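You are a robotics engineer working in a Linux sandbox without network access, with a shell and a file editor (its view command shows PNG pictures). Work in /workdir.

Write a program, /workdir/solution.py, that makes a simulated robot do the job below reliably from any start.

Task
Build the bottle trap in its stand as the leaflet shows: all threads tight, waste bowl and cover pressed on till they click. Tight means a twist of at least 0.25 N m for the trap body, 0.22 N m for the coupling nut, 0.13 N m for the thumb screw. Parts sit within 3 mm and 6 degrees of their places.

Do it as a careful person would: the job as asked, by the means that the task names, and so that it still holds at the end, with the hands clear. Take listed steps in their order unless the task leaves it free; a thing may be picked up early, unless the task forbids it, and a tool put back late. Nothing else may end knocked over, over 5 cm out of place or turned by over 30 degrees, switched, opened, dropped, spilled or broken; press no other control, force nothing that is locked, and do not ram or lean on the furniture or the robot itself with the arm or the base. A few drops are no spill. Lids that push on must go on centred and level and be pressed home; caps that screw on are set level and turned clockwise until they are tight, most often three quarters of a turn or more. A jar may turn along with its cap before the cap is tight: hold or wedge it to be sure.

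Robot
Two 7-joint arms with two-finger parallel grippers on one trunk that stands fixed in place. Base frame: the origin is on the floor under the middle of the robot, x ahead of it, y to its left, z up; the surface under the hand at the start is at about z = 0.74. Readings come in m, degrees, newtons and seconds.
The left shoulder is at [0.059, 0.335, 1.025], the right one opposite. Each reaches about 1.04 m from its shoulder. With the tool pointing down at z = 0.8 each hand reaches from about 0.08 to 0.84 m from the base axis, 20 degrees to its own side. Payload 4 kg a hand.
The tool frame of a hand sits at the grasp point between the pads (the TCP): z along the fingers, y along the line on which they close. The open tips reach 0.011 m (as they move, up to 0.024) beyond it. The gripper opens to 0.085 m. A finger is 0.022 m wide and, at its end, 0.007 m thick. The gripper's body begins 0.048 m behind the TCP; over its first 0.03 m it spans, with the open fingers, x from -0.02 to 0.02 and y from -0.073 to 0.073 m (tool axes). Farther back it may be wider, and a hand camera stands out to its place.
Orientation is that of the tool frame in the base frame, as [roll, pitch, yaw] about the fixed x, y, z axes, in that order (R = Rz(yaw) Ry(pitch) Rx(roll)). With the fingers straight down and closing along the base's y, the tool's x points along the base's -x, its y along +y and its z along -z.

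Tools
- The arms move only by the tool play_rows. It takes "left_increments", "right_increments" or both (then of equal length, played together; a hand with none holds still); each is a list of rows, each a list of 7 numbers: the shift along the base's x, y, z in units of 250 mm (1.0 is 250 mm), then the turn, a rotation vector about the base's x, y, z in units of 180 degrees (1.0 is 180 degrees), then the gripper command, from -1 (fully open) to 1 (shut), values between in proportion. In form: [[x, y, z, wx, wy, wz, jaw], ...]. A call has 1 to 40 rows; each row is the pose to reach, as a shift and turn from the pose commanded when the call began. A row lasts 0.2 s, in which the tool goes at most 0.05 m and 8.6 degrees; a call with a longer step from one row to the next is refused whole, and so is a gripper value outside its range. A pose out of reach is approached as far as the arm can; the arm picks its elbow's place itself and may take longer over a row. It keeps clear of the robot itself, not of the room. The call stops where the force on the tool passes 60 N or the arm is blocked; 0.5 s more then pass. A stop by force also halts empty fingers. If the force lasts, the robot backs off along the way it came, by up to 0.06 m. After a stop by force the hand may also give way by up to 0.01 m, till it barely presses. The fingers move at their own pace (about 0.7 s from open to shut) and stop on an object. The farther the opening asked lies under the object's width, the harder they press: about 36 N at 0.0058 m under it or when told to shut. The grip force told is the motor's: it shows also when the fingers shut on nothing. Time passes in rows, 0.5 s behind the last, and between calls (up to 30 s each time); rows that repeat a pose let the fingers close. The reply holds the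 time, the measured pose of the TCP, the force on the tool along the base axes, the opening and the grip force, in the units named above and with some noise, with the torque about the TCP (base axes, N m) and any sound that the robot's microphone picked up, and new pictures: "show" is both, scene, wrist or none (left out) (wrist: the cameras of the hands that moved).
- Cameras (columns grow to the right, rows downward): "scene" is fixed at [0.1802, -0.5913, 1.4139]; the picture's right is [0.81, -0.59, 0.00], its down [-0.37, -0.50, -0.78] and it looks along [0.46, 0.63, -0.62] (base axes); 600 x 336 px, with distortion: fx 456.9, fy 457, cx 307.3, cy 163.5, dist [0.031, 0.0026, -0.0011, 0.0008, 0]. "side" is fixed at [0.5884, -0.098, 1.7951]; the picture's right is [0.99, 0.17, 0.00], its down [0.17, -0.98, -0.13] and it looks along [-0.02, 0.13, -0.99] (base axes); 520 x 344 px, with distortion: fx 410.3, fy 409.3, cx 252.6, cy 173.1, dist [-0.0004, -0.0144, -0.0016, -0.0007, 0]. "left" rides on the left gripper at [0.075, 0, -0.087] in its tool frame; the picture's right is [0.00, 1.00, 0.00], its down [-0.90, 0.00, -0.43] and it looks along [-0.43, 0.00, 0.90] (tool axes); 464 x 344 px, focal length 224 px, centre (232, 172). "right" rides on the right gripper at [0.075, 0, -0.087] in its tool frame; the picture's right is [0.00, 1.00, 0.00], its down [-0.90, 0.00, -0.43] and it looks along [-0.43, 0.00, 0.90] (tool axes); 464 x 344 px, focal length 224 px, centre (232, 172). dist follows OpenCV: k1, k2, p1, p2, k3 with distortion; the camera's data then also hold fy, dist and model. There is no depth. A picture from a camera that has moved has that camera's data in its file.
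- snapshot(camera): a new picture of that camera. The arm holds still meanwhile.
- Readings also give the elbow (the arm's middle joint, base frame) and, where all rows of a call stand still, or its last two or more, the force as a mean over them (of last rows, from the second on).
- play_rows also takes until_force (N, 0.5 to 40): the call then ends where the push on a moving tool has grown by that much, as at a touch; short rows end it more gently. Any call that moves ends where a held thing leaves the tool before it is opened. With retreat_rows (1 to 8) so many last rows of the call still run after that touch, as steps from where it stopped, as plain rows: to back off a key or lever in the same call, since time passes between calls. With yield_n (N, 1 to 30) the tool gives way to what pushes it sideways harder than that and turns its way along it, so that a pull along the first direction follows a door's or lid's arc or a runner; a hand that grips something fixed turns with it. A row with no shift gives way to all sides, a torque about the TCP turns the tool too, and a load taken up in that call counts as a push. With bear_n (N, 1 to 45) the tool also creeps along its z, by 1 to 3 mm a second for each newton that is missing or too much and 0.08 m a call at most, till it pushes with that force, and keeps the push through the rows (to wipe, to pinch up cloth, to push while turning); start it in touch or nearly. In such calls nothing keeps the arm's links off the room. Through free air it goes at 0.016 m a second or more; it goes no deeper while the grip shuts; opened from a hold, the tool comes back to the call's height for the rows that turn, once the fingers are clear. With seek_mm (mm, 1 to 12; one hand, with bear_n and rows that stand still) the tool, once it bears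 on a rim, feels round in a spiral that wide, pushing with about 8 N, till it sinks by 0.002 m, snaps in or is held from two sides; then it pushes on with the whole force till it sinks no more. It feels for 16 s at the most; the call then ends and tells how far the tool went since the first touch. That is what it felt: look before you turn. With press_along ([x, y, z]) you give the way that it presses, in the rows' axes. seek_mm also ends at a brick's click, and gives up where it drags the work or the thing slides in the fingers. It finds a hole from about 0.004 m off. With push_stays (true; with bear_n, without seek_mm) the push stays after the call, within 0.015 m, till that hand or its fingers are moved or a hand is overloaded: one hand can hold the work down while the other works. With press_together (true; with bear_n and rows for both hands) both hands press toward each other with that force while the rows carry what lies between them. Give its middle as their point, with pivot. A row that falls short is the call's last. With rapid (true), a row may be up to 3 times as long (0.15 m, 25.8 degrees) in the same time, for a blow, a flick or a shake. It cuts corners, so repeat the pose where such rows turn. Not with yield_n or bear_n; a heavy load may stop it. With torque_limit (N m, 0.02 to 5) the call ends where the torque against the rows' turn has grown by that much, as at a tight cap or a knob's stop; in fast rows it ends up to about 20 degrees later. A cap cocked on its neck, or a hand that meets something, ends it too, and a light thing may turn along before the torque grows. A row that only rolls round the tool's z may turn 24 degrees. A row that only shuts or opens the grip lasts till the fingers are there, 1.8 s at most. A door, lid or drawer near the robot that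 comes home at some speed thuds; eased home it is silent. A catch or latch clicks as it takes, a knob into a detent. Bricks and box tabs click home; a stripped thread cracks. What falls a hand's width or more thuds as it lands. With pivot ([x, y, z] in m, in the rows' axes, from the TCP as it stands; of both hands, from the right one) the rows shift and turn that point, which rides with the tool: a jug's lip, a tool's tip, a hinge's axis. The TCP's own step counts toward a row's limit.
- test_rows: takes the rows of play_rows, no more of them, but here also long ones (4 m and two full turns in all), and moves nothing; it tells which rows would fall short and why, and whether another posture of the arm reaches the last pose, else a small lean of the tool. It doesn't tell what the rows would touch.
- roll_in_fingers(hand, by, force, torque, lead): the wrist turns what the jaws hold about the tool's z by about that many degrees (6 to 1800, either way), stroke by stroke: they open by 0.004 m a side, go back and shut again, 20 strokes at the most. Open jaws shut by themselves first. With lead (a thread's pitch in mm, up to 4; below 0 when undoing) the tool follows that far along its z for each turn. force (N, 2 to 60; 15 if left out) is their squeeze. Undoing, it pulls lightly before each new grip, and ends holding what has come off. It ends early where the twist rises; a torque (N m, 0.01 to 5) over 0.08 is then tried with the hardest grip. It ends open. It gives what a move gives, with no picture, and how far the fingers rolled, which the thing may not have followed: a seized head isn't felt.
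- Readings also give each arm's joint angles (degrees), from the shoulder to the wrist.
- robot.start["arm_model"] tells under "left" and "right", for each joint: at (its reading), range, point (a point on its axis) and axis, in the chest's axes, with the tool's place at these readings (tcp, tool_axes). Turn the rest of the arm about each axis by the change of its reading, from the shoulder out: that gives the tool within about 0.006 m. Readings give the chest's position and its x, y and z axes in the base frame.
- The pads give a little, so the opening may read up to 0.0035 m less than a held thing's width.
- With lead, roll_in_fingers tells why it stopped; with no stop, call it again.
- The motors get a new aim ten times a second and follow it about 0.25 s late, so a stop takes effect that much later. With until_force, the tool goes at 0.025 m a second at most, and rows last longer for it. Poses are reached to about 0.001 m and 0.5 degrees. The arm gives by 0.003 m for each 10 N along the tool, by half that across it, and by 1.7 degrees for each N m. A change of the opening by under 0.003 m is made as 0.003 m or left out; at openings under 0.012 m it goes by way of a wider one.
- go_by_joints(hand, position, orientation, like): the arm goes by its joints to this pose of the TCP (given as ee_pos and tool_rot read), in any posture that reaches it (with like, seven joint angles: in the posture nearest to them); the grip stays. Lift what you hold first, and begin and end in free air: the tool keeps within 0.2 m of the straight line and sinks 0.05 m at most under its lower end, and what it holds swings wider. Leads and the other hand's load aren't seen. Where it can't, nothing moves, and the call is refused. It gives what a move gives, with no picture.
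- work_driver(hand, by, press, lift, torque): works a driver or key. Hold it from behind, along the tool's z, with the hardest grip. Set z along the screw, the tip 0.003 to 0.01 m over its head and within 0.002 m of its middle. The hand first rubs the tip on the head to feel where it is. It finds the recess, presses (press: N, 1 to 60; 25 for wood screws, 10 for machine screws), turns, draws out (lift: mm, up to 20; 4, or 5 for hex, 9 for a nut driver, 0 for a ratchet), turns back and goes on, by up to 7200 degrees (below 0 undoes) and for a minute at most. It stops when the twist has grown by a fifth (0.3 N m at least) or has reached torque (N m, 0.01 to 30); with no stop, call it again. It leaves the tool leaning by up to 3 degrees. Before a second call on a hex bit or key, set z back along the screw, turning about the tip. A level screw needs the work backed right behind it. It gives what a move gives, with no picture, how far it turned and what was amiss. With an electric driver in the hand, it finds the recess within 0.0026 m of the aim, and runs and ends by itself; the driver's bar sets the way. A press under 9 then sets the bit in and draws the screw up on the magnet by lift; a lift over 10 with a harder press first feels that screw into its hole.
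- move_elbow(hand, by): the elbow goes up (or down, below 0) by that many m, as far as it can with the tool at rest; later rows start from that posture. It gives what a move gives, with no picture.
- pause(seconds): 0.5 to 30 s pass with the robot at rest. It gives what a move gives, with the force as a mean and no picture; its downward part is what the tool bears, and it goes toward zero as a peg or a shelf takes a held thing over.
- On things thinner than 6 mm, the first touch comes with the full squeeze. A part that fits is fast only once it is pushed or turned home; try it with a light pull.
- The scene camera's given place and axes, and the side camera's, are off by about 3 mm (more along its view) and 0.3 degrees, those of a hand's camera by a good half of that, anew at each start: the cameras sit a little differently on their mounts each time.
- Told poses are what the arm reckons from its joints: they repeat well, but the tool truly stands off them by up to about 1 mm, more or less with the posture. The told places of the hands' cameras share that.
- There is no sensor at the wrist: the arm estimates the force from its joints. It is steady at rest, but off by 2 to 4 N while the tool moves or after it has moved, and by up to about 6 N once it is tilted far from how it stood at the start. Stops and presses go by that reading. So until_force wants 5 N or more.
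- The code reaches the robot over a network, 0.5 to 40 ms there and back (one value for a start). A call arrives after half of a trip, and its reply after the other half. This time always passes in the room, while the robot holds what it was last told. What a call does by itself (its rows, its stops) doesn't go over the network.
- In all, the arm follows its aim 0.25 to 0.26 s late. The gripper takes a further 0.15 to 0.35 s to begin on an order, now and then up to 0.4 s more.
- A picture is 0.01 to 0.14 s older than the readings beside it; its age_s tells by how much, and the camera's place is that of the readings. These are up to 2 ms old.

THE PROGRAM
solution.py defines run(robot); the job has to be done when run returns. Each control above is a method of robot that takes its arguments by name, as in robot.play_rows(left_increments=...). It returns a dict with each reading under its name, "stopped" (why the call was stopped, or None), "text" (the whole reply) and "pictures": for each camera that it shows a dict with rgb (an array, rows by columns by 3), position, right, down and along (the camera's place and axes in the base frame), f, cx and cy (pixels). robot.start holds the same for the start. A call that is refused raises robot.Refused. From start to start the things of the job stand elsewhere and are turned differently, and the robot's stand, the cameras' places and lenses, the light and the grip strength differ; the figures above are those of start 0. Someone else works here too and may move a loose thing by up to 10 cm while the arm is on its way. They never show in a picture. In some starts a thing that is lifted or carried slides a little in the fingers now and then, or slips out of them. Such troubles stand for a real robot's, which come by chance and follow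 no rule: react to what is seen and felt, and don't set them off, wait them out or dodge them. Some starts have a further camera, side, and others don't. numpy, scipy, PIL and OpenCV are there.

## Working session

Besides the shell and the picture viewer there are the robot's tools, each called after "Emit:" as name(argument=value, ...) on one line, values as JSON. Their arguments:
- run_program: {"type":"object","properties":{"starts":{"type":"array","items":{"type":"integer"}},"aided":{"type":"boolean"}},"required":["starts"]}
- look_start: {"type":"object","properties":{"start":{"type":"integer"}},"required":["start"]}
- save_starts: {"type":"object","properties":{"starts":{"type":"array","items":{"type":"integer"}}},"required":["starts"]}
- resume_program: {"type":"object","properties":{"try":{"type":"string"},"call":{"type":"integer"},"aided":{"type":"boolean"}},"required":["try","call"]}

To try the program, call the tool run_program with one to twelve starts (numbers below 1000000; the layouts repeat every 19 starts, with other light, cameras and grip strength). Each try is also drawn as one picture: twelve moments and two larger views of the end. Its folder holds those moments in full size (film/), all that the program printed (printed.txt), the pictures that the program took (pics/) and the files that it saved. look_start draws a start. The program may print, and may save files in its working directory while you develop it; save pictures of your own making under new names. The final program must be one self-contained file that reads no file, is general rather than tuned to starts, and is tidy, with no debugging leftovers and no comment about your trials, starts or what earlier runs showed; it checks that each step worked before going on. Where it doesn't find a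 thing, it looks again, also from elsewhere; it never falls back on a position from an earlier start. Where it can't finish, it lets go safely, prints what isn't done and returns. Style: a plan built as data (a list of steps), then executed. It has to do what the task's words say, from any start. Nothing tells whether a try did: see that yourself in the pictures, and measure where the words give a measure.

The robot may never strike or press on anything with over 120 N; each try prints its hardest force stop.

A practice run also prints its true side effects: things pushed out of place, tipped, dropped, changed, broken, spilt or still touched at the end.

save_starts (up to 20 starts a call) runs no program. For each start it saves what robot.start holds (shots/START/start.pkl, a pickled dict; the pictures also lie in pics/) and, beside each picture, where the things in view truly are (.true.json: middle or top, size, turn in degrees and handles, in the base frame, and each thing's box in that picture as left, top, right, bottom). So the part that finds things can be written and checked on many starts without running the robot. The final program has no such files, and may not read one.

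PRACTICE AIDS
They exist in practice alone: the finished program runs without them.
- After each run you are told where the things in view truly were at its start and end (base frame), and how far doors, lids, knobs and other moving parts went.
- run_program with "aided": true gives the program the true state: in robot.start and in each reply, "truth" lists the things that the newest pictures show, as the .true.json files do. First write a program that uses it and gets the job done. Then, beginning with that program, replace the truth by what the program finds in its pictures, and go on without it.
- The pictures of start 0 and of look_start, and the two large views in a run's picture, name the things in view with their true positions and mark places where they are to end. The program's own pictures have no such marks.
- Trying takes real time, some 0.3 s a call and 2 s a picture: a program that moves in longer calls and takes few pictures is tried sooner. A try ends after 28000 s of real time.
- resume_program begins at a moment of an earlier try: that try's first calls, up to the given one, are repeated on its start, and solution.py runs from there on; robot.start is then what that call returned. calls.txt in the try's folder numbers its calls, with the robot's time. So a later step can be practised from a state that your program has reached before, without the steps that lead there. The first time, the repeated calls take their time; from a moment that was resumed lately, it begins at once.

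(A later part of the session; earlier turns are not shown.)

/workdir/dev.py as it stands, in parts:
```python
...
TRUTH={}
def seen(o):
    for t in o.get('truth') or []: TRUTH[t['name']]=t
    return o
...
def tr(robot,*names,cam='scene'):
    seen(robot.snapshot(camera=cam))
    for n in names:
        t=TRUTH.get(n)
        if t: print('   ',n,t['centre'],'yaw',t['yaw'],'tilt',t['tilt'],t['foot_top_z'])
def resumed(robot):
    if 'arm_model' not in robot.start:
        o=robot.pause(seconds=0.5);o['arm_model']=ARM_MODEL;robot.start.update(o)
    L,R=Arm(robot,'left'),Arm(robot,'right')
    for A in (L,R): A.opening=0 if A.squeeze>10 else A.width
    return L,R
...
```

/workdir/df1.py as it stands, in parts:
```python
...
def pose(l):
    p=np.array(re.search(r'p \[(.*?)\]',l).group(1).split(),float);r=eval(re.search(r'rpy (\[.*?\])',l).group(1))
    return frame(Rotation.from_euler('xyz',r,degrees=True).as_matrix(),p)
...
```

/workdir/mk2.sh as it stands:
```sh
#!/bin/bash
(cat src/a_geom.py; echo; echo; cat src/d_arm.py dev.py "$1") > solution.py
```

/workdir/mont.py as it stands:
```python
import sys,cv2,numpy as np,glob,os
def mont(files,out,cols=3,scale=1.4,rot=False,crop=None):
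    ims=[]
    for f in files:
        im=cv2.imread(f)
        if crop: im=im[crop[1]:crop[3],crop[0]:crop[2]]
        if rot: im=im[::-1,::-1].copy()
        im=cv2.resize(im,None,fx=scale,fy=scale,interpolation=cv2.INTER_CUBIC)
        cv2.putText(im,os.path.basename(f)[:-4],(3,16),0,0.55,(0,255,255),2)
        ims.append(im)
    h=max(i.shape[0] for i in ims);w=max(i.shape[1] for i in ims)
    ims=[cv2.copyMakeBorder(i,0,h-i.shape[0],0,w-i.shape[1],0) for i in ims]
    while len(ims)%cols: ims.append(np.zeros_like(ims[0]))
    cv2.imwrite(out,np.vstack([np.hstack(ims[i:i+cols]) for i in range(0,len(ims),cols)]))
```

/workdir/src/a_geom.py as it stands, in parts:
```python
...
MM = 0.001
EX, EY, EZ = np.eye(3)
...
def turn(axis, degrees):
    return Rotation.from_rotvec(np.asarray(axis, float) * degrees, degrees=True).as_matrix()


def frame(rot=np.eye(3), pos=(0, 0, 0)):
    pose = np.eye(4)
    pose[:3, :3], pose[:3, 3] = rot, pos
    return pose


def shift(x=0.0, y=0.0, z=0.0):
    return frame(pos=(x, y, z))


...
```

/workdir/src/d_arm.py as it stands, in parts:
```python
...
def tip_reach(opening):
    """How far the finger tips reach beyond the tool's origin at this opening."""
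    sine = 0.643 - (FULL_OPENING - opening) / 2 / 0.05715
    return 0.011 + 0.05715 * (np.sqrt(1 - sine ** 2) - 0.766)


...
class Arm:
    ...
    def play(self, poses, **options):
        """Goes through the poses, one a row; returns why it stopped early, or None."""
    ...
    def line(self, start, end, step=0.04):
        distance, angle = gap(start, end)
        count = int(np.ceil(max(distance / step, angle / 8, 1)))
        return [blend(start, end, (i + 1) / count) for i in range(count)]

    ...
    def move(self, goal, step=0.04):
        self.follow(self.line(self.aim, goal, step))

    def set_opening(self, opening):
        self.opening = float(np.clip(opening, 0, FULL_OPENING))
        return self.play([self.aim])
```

View /workdir/v/a.png

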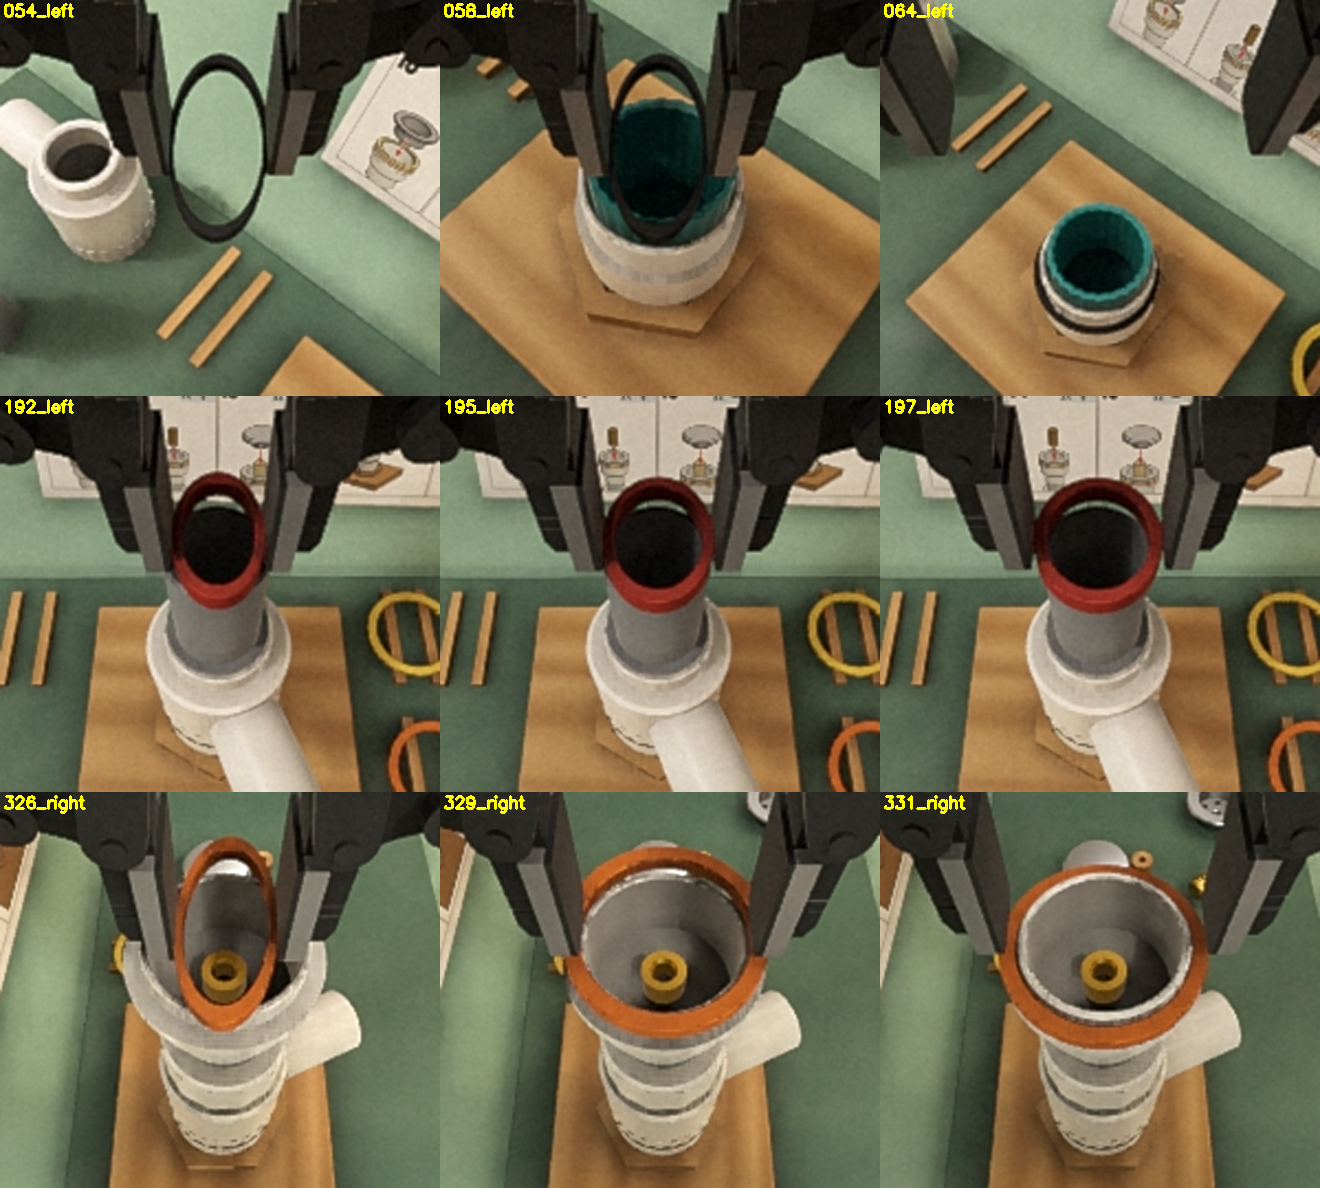

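```bash
cd /workdir; cat > e9.py <<'E'
def run(robot):
    L,R=resumed(robot);T=TRUTH;A=L
    tr(robot,'hair sieve','cup seal',cam='left');S=np.array([*T['hair sieve']['centre'][:2],0]);Rt=A.aim[:3,:3]
    def at(tipz,w,off=(0,0),Rt=Rt): return frame(Rt,S+Rt[:,0]*off[0]*MM+Rt[:,1]*off[1]*MM+[0,0,tipz+tip_reach(w)])
    def st(tag):
        seen(robot.snapshot(camera='left'));t=T['cup seal'];print(tag,np.round((np.array(t['centre'])-S)*1000),t['tilt'],t['foot_top_z'],'w %.1f'%(A.width*1000));return t['foot_top_z'][1]<0.823
    for off in [(0,1.5),(1.5,0),(0,-2.5),(-2.5,0),(3.5,0),(0,3.5),(5,0)]:
        A.move(at(0.86,0.027,off));A.move(at(0.846,0.027,off),0.005);st('held %s'%(off,))
        for w in (0.04,0.05,0.058,0.07): A.set_opening(w)
        if not st('  dropped'):
            for k in range(2):
                R2=turn(EZ,90*k)@Rt;A.opening=0.08;A.move(at(0.85,0.06,Rt=R2));A.move(at(0.829,0.06,Rt=R2));A.set_opening(0.059);A.set_opening(0.08)
                if st('  centred'): break
            else: return
            A.move(at(0.85,0.06))
        A.set_opening(0.075);A.move(at(0.8168,0.06),0.01);A.set_opening(0.057);A.move(at(0.848,0.057),0.01);A.set_opening(0)
        if A.width<0.01: st('lost');return
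E
./mk2.sh e9.py
```

```text
(no output)
```

Emit:
resume_program(try="007_start7", call=50, aided=true)

```text
start 7: the program ran to its end; ended at 73 s after 19 calls; force stops 0; side effects: none; picture: runs/021_start7/film.png
truly, at the start (base frame, m): trap cup middle [0.461, 0.131, 0.785], turned -90.0 degrees; hair sieve middle [0.46, 0.032, 0.78], turned -22.0 degrees; cup seal middle [0.641, 0.131, 0.765], turned -90.0 degrees; dip pipe middle [0.551, 0.221, 0.819], turned -90.0 degrees; pipe washer middle [0.461, 0.221, 0.766], turned -90.0 degrees; slip ring middle [0.461, 0.306, 0.765], turned -90.0 degrees; waste gasket middle [0.551, -0.129, 0.765], turned -90.0 degrees; fibre washer middle [0.641, -0.129, 0.765], turned -90.0 degrees; waste strainer middle [0.478, -0.285, 0.765], turned -161.0 degrees; trap body middle [0.641, 0.241, 0.794], turned 90.0 degrees; coupling nut middle [0.544, 0.335, 0.77], turned 14.0 degrees; waste bowl middle [0.461, -0.129, 0.78], turned -90.0 degrees; thumb screw middle [0.492, -0.203, 0.765], turned -143.0 degrees; waste cover middle [0.59, -0.21, 0.765], turned 71.0 degrees; trap stand middle [0.586, 0.001, 0.773], turned -90.0 degrees; trap parts board middle [0.546, 0.001, 0.759], turned -90.0 degrees
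truly, at the end (base frame, m): trap cup middle [0.586, 0.002, 0.805], turned -90.0 degrees; hair sieve middle [0.585, 0.003, 0.819], turned -22.0 degrees; cup seal middle [0.584, 0.005, 0.833], turned -89.0 degrees; dip pipe middle [0.551, 0.221, 0.819], turned -90.0 degrees; pipe washer middle [0.461, 0.221, 0.766], turned -90.0 degrees; slip ring middle [0.461, 0.306, 0.765], turned -90.0 degrees; waste gasket middle [0.551, -0.129, 0.765], turned -90.0 degrees; fibre washer middle [0.641, -0.129, 0.765], turned -90.0 degrees; waste strainer middle [0.478, -0.285, 0.765], turned -161.0 degrees; trap body middle [0.641, 0.241, 0.794], turned 90.0 degrees; coupling nut middle [0.544, 0.335, 0.77], turned 14.0 degrees; waste bowl middle [0.461, -0.129, 0.78], turned -90.0 degrees; thumb screw middle [0.491, -0.201, 0.765], turned 126.0 degrees; waste cover middle [0.59, -0.21, 0.765], turned 71.0 degrees; trap stand middle [0.586, 0.001, 0.773], turned -90.0 degrees; trap parts board middle [0.546, 0.001, 0.759], turned -90.0 degrees
truly, parts that move: brown mailer left inner wall turns from 90 (shut) to 0 (open) degrees: 0 at the start, 0 to 0 on the way, 0 at the end; brown mailer left wall top turns from 90 (shut) to 0 (open) degrees: 0 at the start, 0 to 0 on the way, 0 at the end
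    hair sieve [0.587, 0.001, 0.819] yaw -22.0 tilt 0 [0.795, 0.844]
    cup seal [0.585, 0.001, 0.855] yaw -87.0 tilt 0 [0.852, 0.858]
held (0, 1.5) [  0.   3. 847.] 0 [0.844, 0.85] w 27.2
  dropped [ -3.   4. 833.] 31 [0.811, 0.856] w 70.0
  centred [ -3.   4. 833.] 31 [0.811, 0.856] w 80.0
  centred [ -3.   4. 833.] 31 [0.811, 0.856] w 80.4
```

```bash
cd /workdir; python3 - <<'E'
from mont import mont
import glob
g=sorted(glob.glob('runs/021_start7/pics/*left.png'));print(g)
mont(g[-4:],'v/a.png',cols=2,scale=2.6,rot=True,crop=(112,80,352,270))
E
```

```text
['runs/021_start7/pics/060_left.png', 'runs/021_start7/pics/061_left.png', 'runs/021_start7/pics/064_left.png', 'runs/021_start7/pics/070_left.png', 'runs/021_start7/pics/076_left.png', 'runs/021_start7/pics/082_left.png']
```

View /workdir/v/a.png

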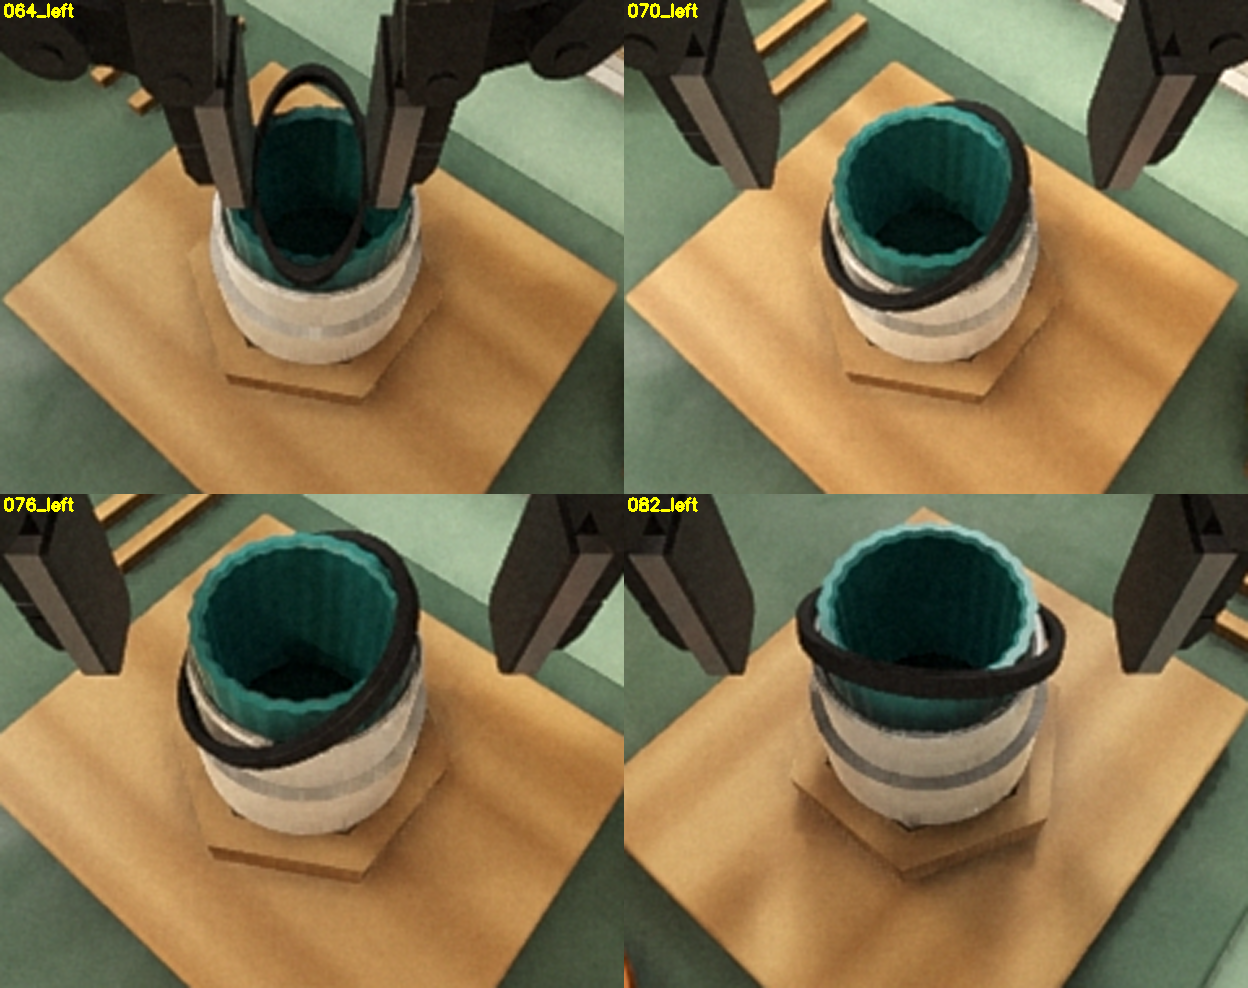

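```bash
cd /workdir; cat > e9.py <<'E'
def run(robot):
    L,R=resumed(robot);T=TRUTH;A=L
    tr(robot,'hair sieve','cup seal',cam='left');S=np.array([*T['hair sieve']['centre'][:2],0]);Rt=A.aim[:3,:3]
    def at(tipz,w,off=(0,0),Rt=Rt): return frame(Rt,S+Rt[:,0]*off[0]*MM+Rt[:,1]*off[1]*MM+[0,0,tipz+tip_reach(w)])
    def st(tag):
        seen(robot.snapshot(camera='left'));t=T['cup seal'];print(tag,np.round((np.array(t['centre'])-S)*1000),t['tilt'],t['foot_top_z'],'w %.1f tip %.1f'%(A.width*1000,(A.pose[2,3]-tip_reach(A.width))*1000),A.force,A.squeeze);return t['foot_top_z'][1]<0.823
    for off in [(0,1.5),(1.5,0),(0,-2.5),(-2.5,0),(3.5,0),(0,3.5),(5,0)]:
        A.move(at(0.86,0.027,off));A.play(A.line(A.aim,at(0.8425,0.027,off),0.005));st('held %s'%(off,))
        for w,z in ((0.036,0.8435),(0.044,0.8435),(0.051,0.8435),(0.051,0.8355),(0.055,0.8355),(0.058,0.8355),(0.058,0.826),(0.061,0.826),(0.066,0.826)):
            A.opening=w;A.play([at(z,w,off)]*2);ok=st('   ')
        if not ok: return
        A.set_opening(0.075);A.move(at(0.8168,0.06),0.01);A.set_opening(0.055);st('regrip');A.move(at(0.848,0.057),0.02);st('lifted');A.set_opening(0)
        if A.width<0.01: st('lost');return
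E
./mk2.sh e9.py
```

```text
(no output)
```

Emit:
resume_program(try="007_start7", call=50, aided=true)

```text
start 7: the program ran to its end; ended at 69 s after 22 calls; force stops 0; side effects: none; picture: runs/022_start7/film.png
truly, at the start (base frame, m): trap cup middle [0.461, 0.131, 0.785], turned -90.0 degrees; hair sieve middle [0.46, 0.032, 0.78], turned -22.0 degrees; cup seal middle [0.641, 0.131, 0.765], turned -90.0 degrees; dip pipe middle [0.551, 0.221, 0.819], turned -90.0 degrees; pipe washer middle [0.461, 0.221, 0.766], turned -90.0 degrees; slip ring middle [0.461, 0.306, 0.765], turned -90.0 degrees; waste gasket middle [0.551, -0.129, 0.765], turned -90.0 degrees; fibre washer middle [0.641, -0.129, 0.765], turned -90.0 degrees; waste strainer middle [0.478, -0.285, 0.765], turned -161.0 degrees; trap body middle [0.641, 0.241, 0.794], turned 90.0 degrees; coupling nut middle [0.544, 0.335, 0.77], turned 14.0 degrees; waste bowl middle [0.461, -0.129, 0.78], turned -90.0 degrees; thumb screw middle [0.492, -0.203, 0.765], turned -143.0 degrees; waste cover middle [0.59, -0.21, 0.765], turned 71.0 degrees; trap stand middle [0.586, 0.001, 0.773], turned -90.0 degrees; trap parts board middle [0.546, 0.001, 0.759], turned -90.0 degrees
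truly, at the end (base frame, m): trap cup middle [0.586, 0.001, 0.805], turned -90.0 degrees; hair sieve middle [0.585, 0.002, 0.819], turned -23.0 degrees; cup seal middle [0.583, 0.005, 0.833], turned -90.0 degrees; dip pipe middle [0.551, 0.221, 0.819], turned -90.0 degrees; pipe washer middle [0.461, 0.221, 0.766], turned -90.0 degrees; slip ring middle [0.461, 0.306, 0.765], turned -90.0 degrees; waste gasket middle [0.551, -0.129, 0.765], turned -90.0 degrees; fibre washer middle [0.641, -0.129, 0.765], turned -90.0 degrees; waste strainer middle [0.478, -0.285, 0.765], turned -161.0 degrees; trap body middle [0.641, 0.241, 0.794], turned 90.0 degrees; coupling nut middle [0.544, 0.335, 0.77], turned 14.0 degrees; waste bowl middle [0.461, -0.129, 0.78], turned -90.0 degrees; thumb screw middle [0.491, -0.201, 0.765], turned 126.0 degrees; waste cover middle [0.59, -0.21, 0.765], turned 71.0 degrees; trap stand middle [0.586, 0.001, 0.773], turned -90.0 degrees; trap parts board middle [0.546, 0.001, 0.759], turned -90.0 degrees
    hair sieve [0.587, 0.001, 0.819] yaw -22.0 tilt 0 [0.795, 0.844]
    cup seal [0.585, 0.001, 0.855] yaw -87.0 tilt 0 [0.852, 0.858]
held (0, 1.5) [  0.   1. 846.] 0 [0.844, 0.849] w 27.2 tip 844.4 [-1.6  0.2  4.1] 35.9
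    [  0.   1. 846.] 0 [0.844, 0.849] w 37.2 tip 843.8 [-1.  -0.4  2. ] 1.8
    [ -3.   4. 836.] 26 [0.816, 0.856] w 44.8 tip 843.0 [-0.9 -0.2  2.3] 2.4
    [ -4.   4. 833.] 32 [0.81, 0.857] w 51.2 tip 843.0 [-0.5  0.  -0.1] 0.0
    [ -4.   4. 833.] 32 [0.81, 0.857] w 51.2 tip 834.8 [-0.8  0.6  1.1] 0.0
    [ -4.   4. 833.] 32 [0.81, 0.857] w 55.2 tip 834.8 [-0.7  0.5  1.2] 0.1
    [ -4.   4. 833.] 32 [0.81, 0.857] w 58.4 tip 835.5 [-0.7  0.7  1.2] 0.0
    [ -4.   4. 833.] 32 [0.81, 0.857] w 58.4 tip 825.1 [-0.4  0.2  1.7] 0.0
    [ -4.   4. 833.] 32 [0.81, 0.857] w 61.2 tip 825.7 [-0.4  0.4  1.5] 0.1
    [ -4.   4. 833.] 32 [0.81, 0.857] w 66.4 tip 825.8 [-0.8  0.3  1.7] 0.1
```

```bash
cd /workdir; python3 - <<'E'
from mont import mont
import glob
g=sorted(glob.glob('runs/022_start7/pics/*left.png'));print(g)
mont(g[-10:-6],'v/a.png',cols=2,scale=3.2,rot=True,crop=(132,100,332,260))
E
```

```text
['runs/022_start7/pics/061_left.png', 'runs/022_start7/pics/062_left.png', 'runs/022_start7/pics/065_left.png', 'runs/022_start7/pics/067_left.png', 'runs/022_start7/pics/070_left.png', 'runs/022_start7/pics/072_left.png', 'runs/022_start7/pics/074_left.png', 'runs/022_start7/pics/076_left.png', 'runs/022_start7/pics/078_left.png', 'runs/022_start7/pics/081_left.png', 'runs/022_start7/pics/083_left.png', 'runs/022_start7/pics/085_left.png']
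```

View /workdir/v/a.png

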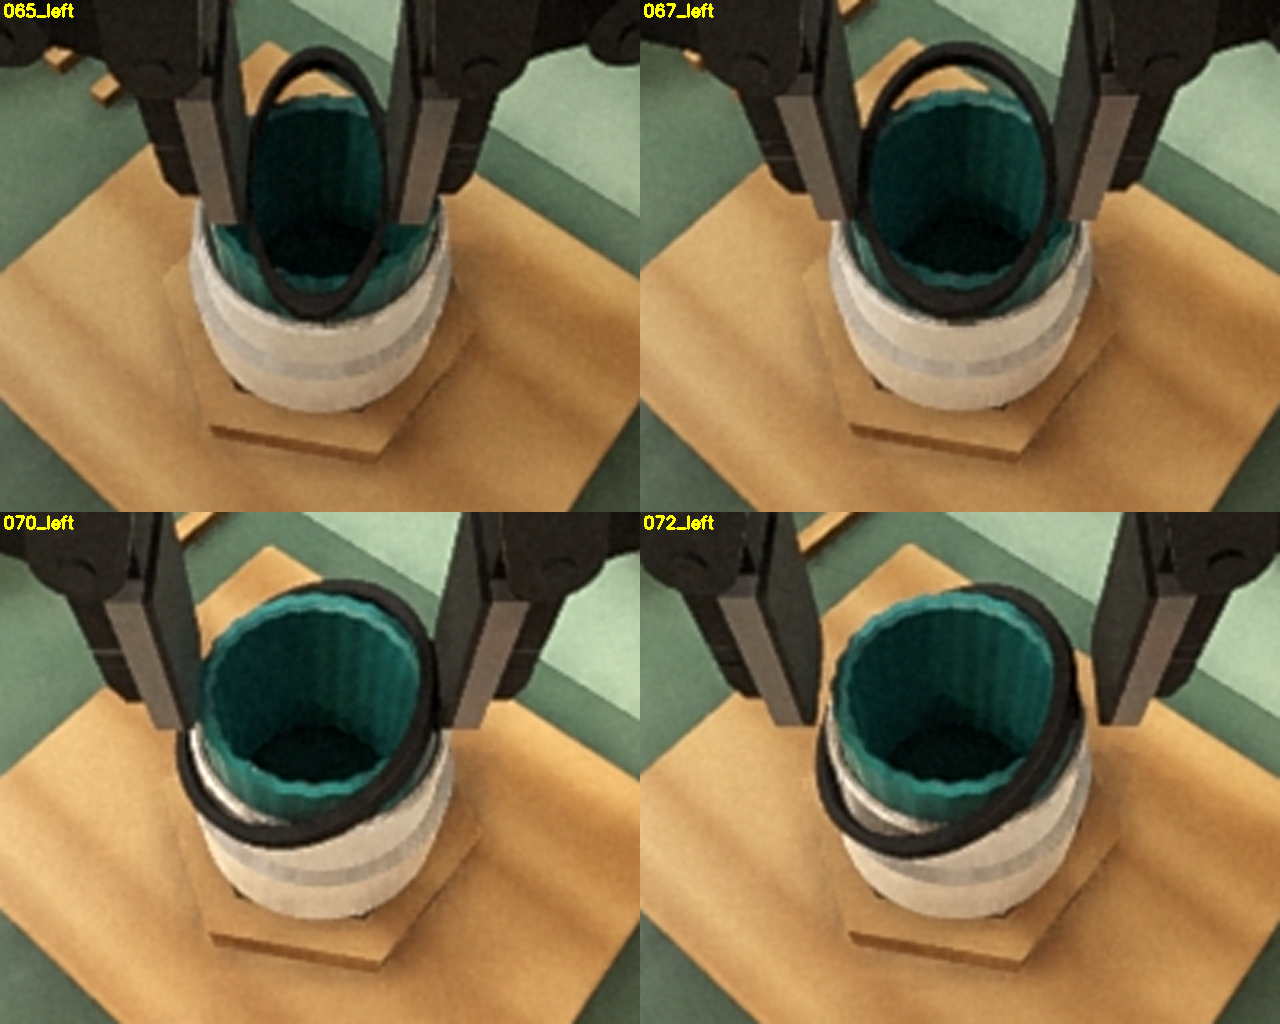

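```bash
cd /workdir; cat > e9.py <<'E'
def run(robot):
    L,R=resumed(robot);T=TRUTH;A=L
    tr(robot,'hair sieve','cup seal',cam='left');S=np.array([*T['hair sieve']['centre'][:2],0]);Rt=A.aim[:3,:3]
    def at(tipz,w,off=(0,0),Rt=Rt): return frame(Rt,S+Rt[:,0]*off[0]*MM+Rt[:,1]*off[1]*MM+[0,0,tipz+tip_reach(w)])
    def st(tag):
        seen(robot.snapshot(camera='left'));t=T['cup seal'];print(tag,np.round((np.array(t['centre'])-S)*1000),t['tilt'],t['foot_top_z'],'w %.1f tip %.1f'%(A.width*1000,(A.pose[2,3]-tip_reach(A.width))*1000),A.force,A.squeeze);return t['foot_top_z'][1]<0.823
    for off in [(0,1.5),(1.5,0),(0,-2.5),(-2.5,0),(3.5,0),(0,3.5),(5,0)]:
        A.move(at(0.86,0.027,off));A.play(A.line(A.aim,at(0.8445,0.027,off),0.005));st('held %s'%(off,))
        A.set_opening(0.085)
        if not st('  dropped'):
            robot.pause(seconds=3)
            if not st('  later'):
                for k in range(2):
                    R2=turn(EZ,90*k)@Rt;A.opening=0.08;A.move(at(0.85,0.06,Rt=R2));A.move(at(0.829,0.06,Rt=R2));A.set_opening(0.059);A.set_opening(0.08)
                    if st('  centred'): break
                else: return
        A.move(at(0.85,0.06));A.set_opening(0.075);A.move(at(0.8168,0.06),0.01);A.set_opening(0.055);st('regrip');A.move(at(0.848,0.057),0.02);A.set_opening(0);st('lifted')
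        if A.width<0.01: st('lost');return
E
./mk2.sh e9.py
```

```text
(no output)
```

Emit:
resume_program(try="007_start7", call=50, aided=true)

```text
start 7: the program ran to its end; ended at 74 s after 18 calls; force stops 0; side effects: none; picture: runs/023_start7/film.png
truly, at the start (base frame, m): trap cup middle [0.461, 0.131, 0.785], turned -90.0 degrees; hair sieve middle [0.46, 0.032, 0.78], turned -22.0 degrees; cup seal middle [0.641, 0.131, 0.765], turned -90.0 degrees; dip pipe middle [0.551, 0.221, 0.819], turned -90.0 degrees; pipe washer middle [0.461, 0.221, 0.766], turned -90.0 degrees; slip ring middle [0.461, 0.306, 0.765], turned -90.0 degrees; waste gasket middle [0.551, -0.129, 0.765], turned -90.0 degrees; fibre washer middle [0.641, -0.129, 0.765], turned -90.0 degrees; waste strainer middle [0.478, -0.285, 0.765], turned -161.0 degrees; trap body middle [0.641, 0.241, 0.794], turned 90.0 degrees; coupling nut middle [0.544, 0.335, 0.77], turned 14.0 degrees; waste bowl middle [0.461, -0.129, 0.78], turned -90.0 degrees; thumb screw middle [0.492, -0.203, 0.765], turned -143.0 degrees; waste cover middle [0.59, -0.21, 0.765], turned 71.0 degrees; trap stand middle [0.586, 0.001, 0.773], turned -90.0 degrees; trap parts board middle [0.546, 0.001, 0.759], turned -90.0 degrees
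truly, at the end (base frame, m): trap cup middle [0.586, 0.001, 0.805], turned -90.0 degrees; hair sieve middle [0.587, 0.001, 0.819], turned -22.0 degrees; cup seal middle [0.587, 0.001, 0.829], turned -87.0 degrees; dip pipe middle [0.551, 0.221, 0.819], turned -90.0 degrees; pipe washer middle [0.461, 0.221, 0.766], turned -90.0 degrees; slip ring middle [0.461, 0.306, 0.765], turned -90.0 degrees; waste gasket middle [0.551, -0.129, 0.765], turned -90.0 degrees; fibre washer middle [0.641, -0.129, 0.765], turned -90.0 degrees; waste strainer middle [0.478, -0.285, 0.765], turned -161.0 degrees; trap body middle [0.641, 0.241, 0.794], turned 90.0 degrees; coupling nut middle [0.544, 0.335, 0.77], turned 14.0 degrees; waste bowl middle [0.461, -0.129, 0.78], turned -90.0 degrees; thumb screw middle [0.491, -0.201, 0.765], turned 126.0 degrees; waste cover middle [0.59, -0.21, 0.765], turned 71.0 degrees; trap stand middle [0.586, 0.001, 0.773], turned -90.0 degrees; trap parts board middle [0.546, 0.001, 0.759], turned -90.0 degrees
    hair sieve [0.587, 0.001, 0.819] yaw -22.0 tilt 0 [0.795, 0.844]
    cup seal [0.585, 0.001, 0.855] yaw -87.0 tilt 0 [0.852, 0.858]
held (0, 1.5) [  0.   2. 846.] 0 [0.844, 0.849] w 27.2 tip 844.4 [-0.6 -0.3  2.7] 35.9
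  dropped [  0.   0. 830.] 18 [0.814, 0.845] w 85.2 tip 857.0 [-0.5  0.2  0.9] 0.0
  later [  0.   0. 829.] 19 [0.813, 0.845] w 85.2 tip 857.0 [-0.5  0.2  0.9] 0.0
  centred [  0.   0. 829.] 18 [0.813, 0.845] w 80.4 tip 834.2 [-0.5 -1.   1.3] 0.0
  centred [  0.   0. 829.] 18 [0.813, 0.845] w 80.4 tip 834.9 [-0.3 -0.7  0.7] 0.0
```

```bash
cd /workdir; tail -19 runs/023_start7/calls.txt | awk '{printf "%s:%s ",$1,substr($4,1,2)}'; cat > e10.py <<'E'
def run(robot):
    L,R=resumed(robot);T=TRUTH;A=L
    tr(robot,'hair sieve','cup seal',cam='left');S=np.array([*T['hair sieve']['centre'][:2],0]);Rt=A.aim[:3,:3]
    def at(tipz,w,off=(0,0),Rt=Rt): return frame(Rt,S+Rt[:,0]*off[0]*MM+Rt[:,1]*off[1]*MM+[0,0,tipz+tip_reach(w)])
    def st(tag):
        seen(robot.snapshot(camera='left'));t=T['cup seal'];print(tag,np.round((np.array(t['centre'])-S)*1000),t['tilt'],t['foot_top_z'],'w %.1f tip %.1f'%(A.width*1000,(A.pose[2,3]-tip_reach(A.width))*1000),A.force,A.squeeze);return t['foot_top_z'][1]<0.823
    for k in range(4):
        R2=turn(EZ,45*k)@Rt;A.move(at(0.855,0.054,Rt=R2));A.set_opening(0.0545);A.play(A.line(A.aim,at(0.812,0.054,Rt=R2),0.003),until_force=14)
        if st('tamp %d'%k): break
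    A.move(at(0.86,0.054,Rt=R2));st('end');tr(robot,'trap cup','hair sieve',cam='left')
E
./mk2.sh e10.py
```

```text
50:sn 51:sn 52:pl 53:pl 54:sn 55:pl 56:sn 57:pa 58:sn 59:pl 60:pl 61:pl 62:pl 63:sn 64:pl 65:pl 66:pl 67:pl 68:sn 
```

Emit:
resume_program(try="023_start7", call=57, aided=true)

```text
start 7: the program crashed; ended at 64 s after 2 calls; force stops 0; side effects: none; picture: runs/024_start7/film.png
truly, at the start (base frame, m): trap cup middle [0.461, 0.131, 0.785], turned -90.0 degrees; hair sieve middle [0.46, 0.032, 0.78], turned -22.0 degrees; cup seal middle [0.641, 0.131, 0.765], turned -90.0 degrees; dip pipe middle [0.551, 0.221, 0.819], turned -90.0 degrees; pipe washer middle [0.461, 0.221, 0.766], turned -90.0 degrees; slip ring middle [0.461, 0.306, 0.765], turned -90.0 degrees; waste gasket middle [0.551, -0.129, 0.765], turned -90.0 degrees; fibre washer middle [0.641, -0.129, 0.765], turned -90.0 degrees; waste strainer middle [0.478, -0.285, 0.765], turned -161.0 degrees; trap body middle [0.641, 0.241, 0.794], turned 90.0 degrees; coupling nut middle [0.544, 0.335, 0.77], turned 14.0 degrees; waste bowl middle [0.461, -0.129, 0.78], turned -90.0 degrees; thumb screw middle [0.492, -0.203, 0.765], turned -143.0 degrees; waste cover middle [0.59, -0.21, 0.765], turned 71.0 degrees; trap stand middle [0.586, 0.001, 0.773], turned -90.0 degrees; trap parts board middle [0.546, 0.001, 0.759], turned -90.0 degrees
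truly, at the end (base frame, m): trap cup middle [0.586, 0.001, 0.805], turned -90.0 degrees; hair sieve middle [0.587, 0.001, 0.819], turned -22.0 degrees; cup seal middle [0.587, 0.001, 0.829], turned -87.0 degrees; dip pipe middle [0.551, 0.221, 0.819], turned -90.0 degrees; pipe washer middle [0.461, 0.221, 0.766], turned -90.0 degrees; slip ring middle [0.461, 0.306, 0.765], turned -90.0 degrees; waste gasket middle [0.551, -0.129, 0.765], turned -90.0 degrees; fibre washer middle [0.641, -0.129, 0.765], turned -90.0 degrees; waste strainer middle [0.478, -0.285, 0.765], turned -161.0 degrees; trap body middle [0.641, 0.241, 0.794], turned 90.0 degrees; coupling nut middle [0.544, 0.335, 0.77], turned 14.0 degrees; waste bowl middle [0.461, -0.129, 0.78], turned -90.0 degrees; thumb screw middle [0.491, -0.201, 0.765], turned 126.0 degrees; waste cover middle [0.59, -0.21, 0.765], turned 71.0 degrees; trap stand middle [0.586, 0.001, 0.773], turned -90.0 degrees; trap parts board middle [0.546, 0.001, 0.759], turned -90.0 degrees
    hair sieve [0.587, 0.001, 0.819] yaw -22.0 tilt 0 [0.795, 0.844]
    cup seal [0.587, 0.001, 0.829] yaw -87.0 tilt 19 [0.813, 0.845]
Traceback (most recent call last):
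  File "solution.py", line 353, in run
    R2=turn(EZ,45*k)@Rt;A.move(at(0.855,0.054,Rt=R2));A.set_opening(0.0545);A.play(A.line(A.aim,at(0.812,0.054,Rt=R2),0.003),until_force=14)
                        ~~~~~~^^^^^^^^^^^^^^^^^^^^^^^
  File "solution.py", line 315, in move
    self.follow(self.line(self.aim, goal, step))
    ~~~~~~~~~~~^^^^^^^^^^^^^^^^^^^^^^^^^^^^^^^^^
  File "solution.py", line 289, in follow
    stopped = self.play(poses) if poses else None
              ~~~~~~~~~^^^^^^^
  File "solution.py", line 280, in play
    self.read(self.robot.play_rows(**{self.side + "_increments": list(self.rows(self.aim, batch))}, **options))
              ~~~~~~~~~~~~~~~~~~~~^^^^^^^^^^^^^^^^^^^^^^^^^^^^^^^^^^^^^^^^^^^^^^^^^^^^^^^^^^^^^^^^^^^^^^^^^^^^
Refused: -1.004705882352941 is not a number from -1 to 1
```

```bash
cd /workdir; sed -i 's/A.opening=0 if A.squeeze>10 else A.width/A.opening=0 if A.squeeze>10 else min(A.width,0.085)/' dev.py; ./mk2.sh e10.py
```

```text
(no output)
```

Emit:
resume_program(try="023_start7", call=57, aided=true)

```text
start 7: the program crashed; ended at 70 s after 6 calls; force stops 0; side effects: none; picture: runs/025_start7/film.png
truly, at the start (base frame, m): trap cup middle [0.461, 0.131, 0.785], turned -90.0 degrees; hair sieve middle [0.46, 0.032, 0.78], turned -22.0 degrees; cup seal middle [0.641, 0.131, 0.765], turned -90.0 degrees; dip pipe middle [0.551, 0.221, 0.819], turned -90.0 degrees; pipe washer middle [0.461, 0.221, 0.766], turned -90.0 degrees; slip ring middle [0.461, 0.306, 0.765], turned -90.0 degrees; waste gasket middle [0.551, -0.129, 0.765], turned -90.0 degrees; fibre washer middle [0.641, -0.129, 0.765], turned -90.0 degrees; waste strainer middle [0.478, -0.285, 0.765], turned -161.0 degrees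; trap body middle [0.641, 0.241, 0.794], turned 90.0 degrees; coupling nut middle [0.544, 0.335, 0.77], turned 14.0 degrees; waste bowl middle [0.461, -0.129, 0.78], turned -90.0 degrees; thumb screw middle [0.492, -0.203, 0.765], turned -143.0 degrees; waste cover middle [0.59, -0.21, 0.765], turned 71.0 degrees; trap stand middle [0.586, 0.001, 0.773], turned -90.0 degrees; trap parts board middle [0.546, 0.001, 0.759], turned -90.0 degrees
truly, at the end (base frame, m): trap cup middle [0.586, 0.001, 0.805], turned -87.0 degrees; hair sieve middle [0.587, 0.002, 0.819], turned -19.0 degrees; cup seal middle [0.587, 0.002, 0.829], turned -84.0 degrees; dip pipe middle [0.551, 0.221, 0.819], turned -90.0 degrees; pipe washer middle [0.461, 0.221, 0.766], turned -90.0 degrees; slip ring middle [0.461, 0.306, 0.765], turned -90.0 degrees; waste gasket middle [0.551, -0.129, 0.765], turned -90.0 degrees; fibre washer middle [0.641, -0.129, 0.765], turned -90.0 degrees; waste strainer middle [0.478, -0.285, 0.765], turned -161.0 degrees; trap body middle [0.641, 0.241, 0.794], turned 90.0 degrees; coupling nut middle [0.544, 0.335, 0.77], turned 14.0 degrees; waste bowl middle [0.461, -0.129, 0.78], turned -90.0 degrees; thumb screw middle [0.491, -0.201, 0.765], turned 126.0 degrees; waste cover middle [0.59, -0.21, 0.765], turned 71.0 degrees; trap stand middle [0.586, 0.001, 0.773], turned -90.0 degrees; trap parts board middle [0.546, 0.001, 0.759], turned -90.0 degrees
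    hair sieve [0.587, 0.001, 0.819] yaw -22.0 tilt 0 [0.795, 0.844]
    cup seal [0.587, 0.001, 0.829] yaw -87.0 tilt 19 [0.813, 0.845]
tamp 0 [  0.   1. 829.] 19 [0.813, 0.845] w 56.0 tip 831.5 [-1.9  0.2  4. ] 5.1
Traceback (most recent call last):
  File "solution.py", line 353, in run
    R2=turn(EZ,45*k)@Rt;A.move(at(0.855,0.054,Rt=R2));A.set_opening(0.0545);A.play(A.line(A.aim,at(0.812,0.054,Rt=R2),0.003),until_force=14)
                        ~~~~~~^^^^^^^^^^^^^^^^^^^^^^^
  File "solution.py", line 315, in move
    self.follow(self.line(self.aim, goal, step))
    ~~~~~~~~~~~^^^^^^^^^^^^^^^^^^^^^^^^^^^^^^^^^
  File "solution.py", line 293, in follow
    raise Trouble(f"the {self.side} hand did not arrive ({stopped or 'it fell short'})")
<run_path>.Trouble: the left hand did not arrive (stopped in row 3 (left hand): the held thing left the tool; the commanded pose is now the measured one)
```

```bash
cd /workdir; cat > e10.py <<'E'
def run(robot):
    L,R=resumed(robot);T=TRUTH;A=L
    tr(robot,'hair sieve','cup seal',cam='left');S=np.array([*T['hair sieve']['centre'][:2],0]);Rt=A.aim[:3,:3]
    def at(tipz,w,off=(0,0),Rt=Rt): return frame(Rt,S+Rt[:,0]*off[0]*MM+Rt[:,1]*off[1]*MM+[0,0,tipz+tip_reach(w)])
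    def st(tag):
        seen(robot.snapshot(camera='left'));t=T['cup seal'];print(tag,np.round((np.array(t['centre'])-S)*1000),t['tilt'],t['foot_top_z'],'w %.1f tip %.1f'%(A.width*1000,(A.pose[2,3]-tip_reach(A.width))*1000),A.force,A.squeeze);return t['foot_top_z'][1]<0.823
    for k in range(4):
        R2=turn(EZ,45*k)@Rt;A.move(at(0.855,0.054,Rt=R2));A.set_opening(0.054);A.play(A.line(A.aim,at(0.800,0.054,Rt=R2),0.003),until_force=28)
        ok=st('tamp %d'%k);A.play([shift(z=0.001)@A.pose]);A.set_opening(0.07);A.play(A.line(A.aim,at(0.855,0.054,Rt=R2)))
        if ok: break
    st('end');tr(robot,'trap cup','hair sieve',cam='left')
E
./mk2.sh e10.py
```

```text
(no output)
```

Emit:
resume_program(try="023_start7", call=57, aided=true)

```text
start 7: the program ran to its end; ended at 93 s after 24 calls; force stops 0; side effects: none; picture: runs/026_start7/film.png
truly, at the start (base frame, m): trap cup middle [0.461, 0.131, 0.785], turned -90.0 degrees; hair sieve middle [0.46, 0.032, 0.78], turned -22.0 degrees; cup seal middle [0.641, 0.131, 0.765], turned -90.0 degrees; dip pipe middle [0.551, 0.221, 0.819], turned -90.0 degrees; pipe washer middle [0.461, 0.221, 0.766], turned -90.0 degrees; slip ring middle [0.461, 0.306, 0.765], turned -90.0 degrees; waste gasket middle [0.551, -0.129, 0.765], turned -90.0 degrees; fibre washer middle [0.641, -0.129, 0.765], turned -90.0 degrees; waste strainer middle [0.478, -0.285, 0.765], turned -161.0 degrees; trap body middle [0.641, 0.241, 0.794], turned 90.0 degrees; coupling nut middle [0.544, 0.335, 0.77], turned 14.0 degrees; waste bowl middle [0.461, -0.129, 0.78], turned -90.0 degrees; thumb screw middle [0.492, -0.203, 0.765], turned -143.0 degrees; waste cover middle [0.59, -0.21, 0.765],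 turned 71.0 degrees; trap stand middle [0.586, 0.001, 0.773], turned -90.0 degrees; trap parts board middle [0.546, 0.001, 0.759], turned -90.0 degrees
truly, at the end (base frame, m): trap cup middle [0.586, 0.001, 0.805], turned -90.0 degrees; hair sieve middle [0.586, 0.001, 0.819], turned -23.0 degrees; cup seal middle [0.586, 0.002, 0.818], turned -84.0 degrees; dip pipe middle [0.551, 0.221, 0.819], turned -90.0 degrees; pipe washer middle [0.461, 0.221, 0.766], turned -90.0 degrees; slip ring middle [0.461, 0.306, 0.765], turned -90.0 degrees; waste gasket middle [0.551, -0.129, 0.765], turned -90.0 degrees; fibre washer middle [0.641, -0.129, 0.765], turned -90.0 degrees; waste strainer middle [0.478, -0.285, 0.765], turned -161.0 degrees; trap body middle [0.641, 0.241, 0.794], turned 90.0 degrees; coupling nut middle [0.544, 0.335, 0.77], turned 14.0 degrees; waste bowl middle [0.461, -0.129, 0.78], turned -90.0 degrees; thumb screw middle [0.491, -0.201, 0.765], turned 126.0 degrees; waste cover middle [0.59, -0.21, 0.765], turned 71.0 degrees; trap stand middle [0.586, 0.001, 0.773], turned -90.0 degrees; trap parts board middle [0.546, 0.001, 0.759], turned -90.0 degrees
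    hair sieve [0.587, 0.001, 0.819] yaw -22.0 tilt 0 [0.795, 0.844]
    cup seal [0.587, 0.001, 0.829] yaw -87.0 tilt 19 [0.813, 0.845]
tamp 0 [ -1.   1. 829.] 19 [0.813, 0.846] w 56.0 tip 831.5 [-2.1  0.   5.2] 10.7
tamp 1 [  0.   1. 828.] 16 [0.815, 0.841] w 52.8 tip 832.8 [-1.9 -0.8  4.4] 1.0
tamp 2 [ -1.  -1. 818.] 0 [0.816, 0.821] w 64.4 tip 819.9 [-0.7 -0.3  1. ] 0.3
end [ -1.   1. 818.] 0 [0.816, 0.821] w 70.4 tip 860.7 [-0.4 -1.8 -0.2] 0.2
    trap cup [0.586, 0.001, 0.805] yaw -90.0 tilt 0 [0.776, 0.834]
    hair sieve [0.586, 0.001, 0.819] yaw -23.0 tilt 0 [0.795, 0.844]
```

```bash
cd /workdir; python3 - <<'E'
from mont import mont
import glob
g=sorted(glob.glob('runs/026_start7/pics/*left.png'));print(g)
mont(g[-7:-1],'v/a.png',cols=3,scale=2.2,rot=True,crop=(132,100,332,270))
E
```

```text
['runs/026_start7/pics/071_left.png', 'runs/026_start7/pics/076_left.png', 'runs/026_start7/pics/085_left.png', 'runs/026_start7/pics/094_left.png', 'runs/026_start7/pics/098_left.png', 'runs/026_start7/pics/099_left.png']
```

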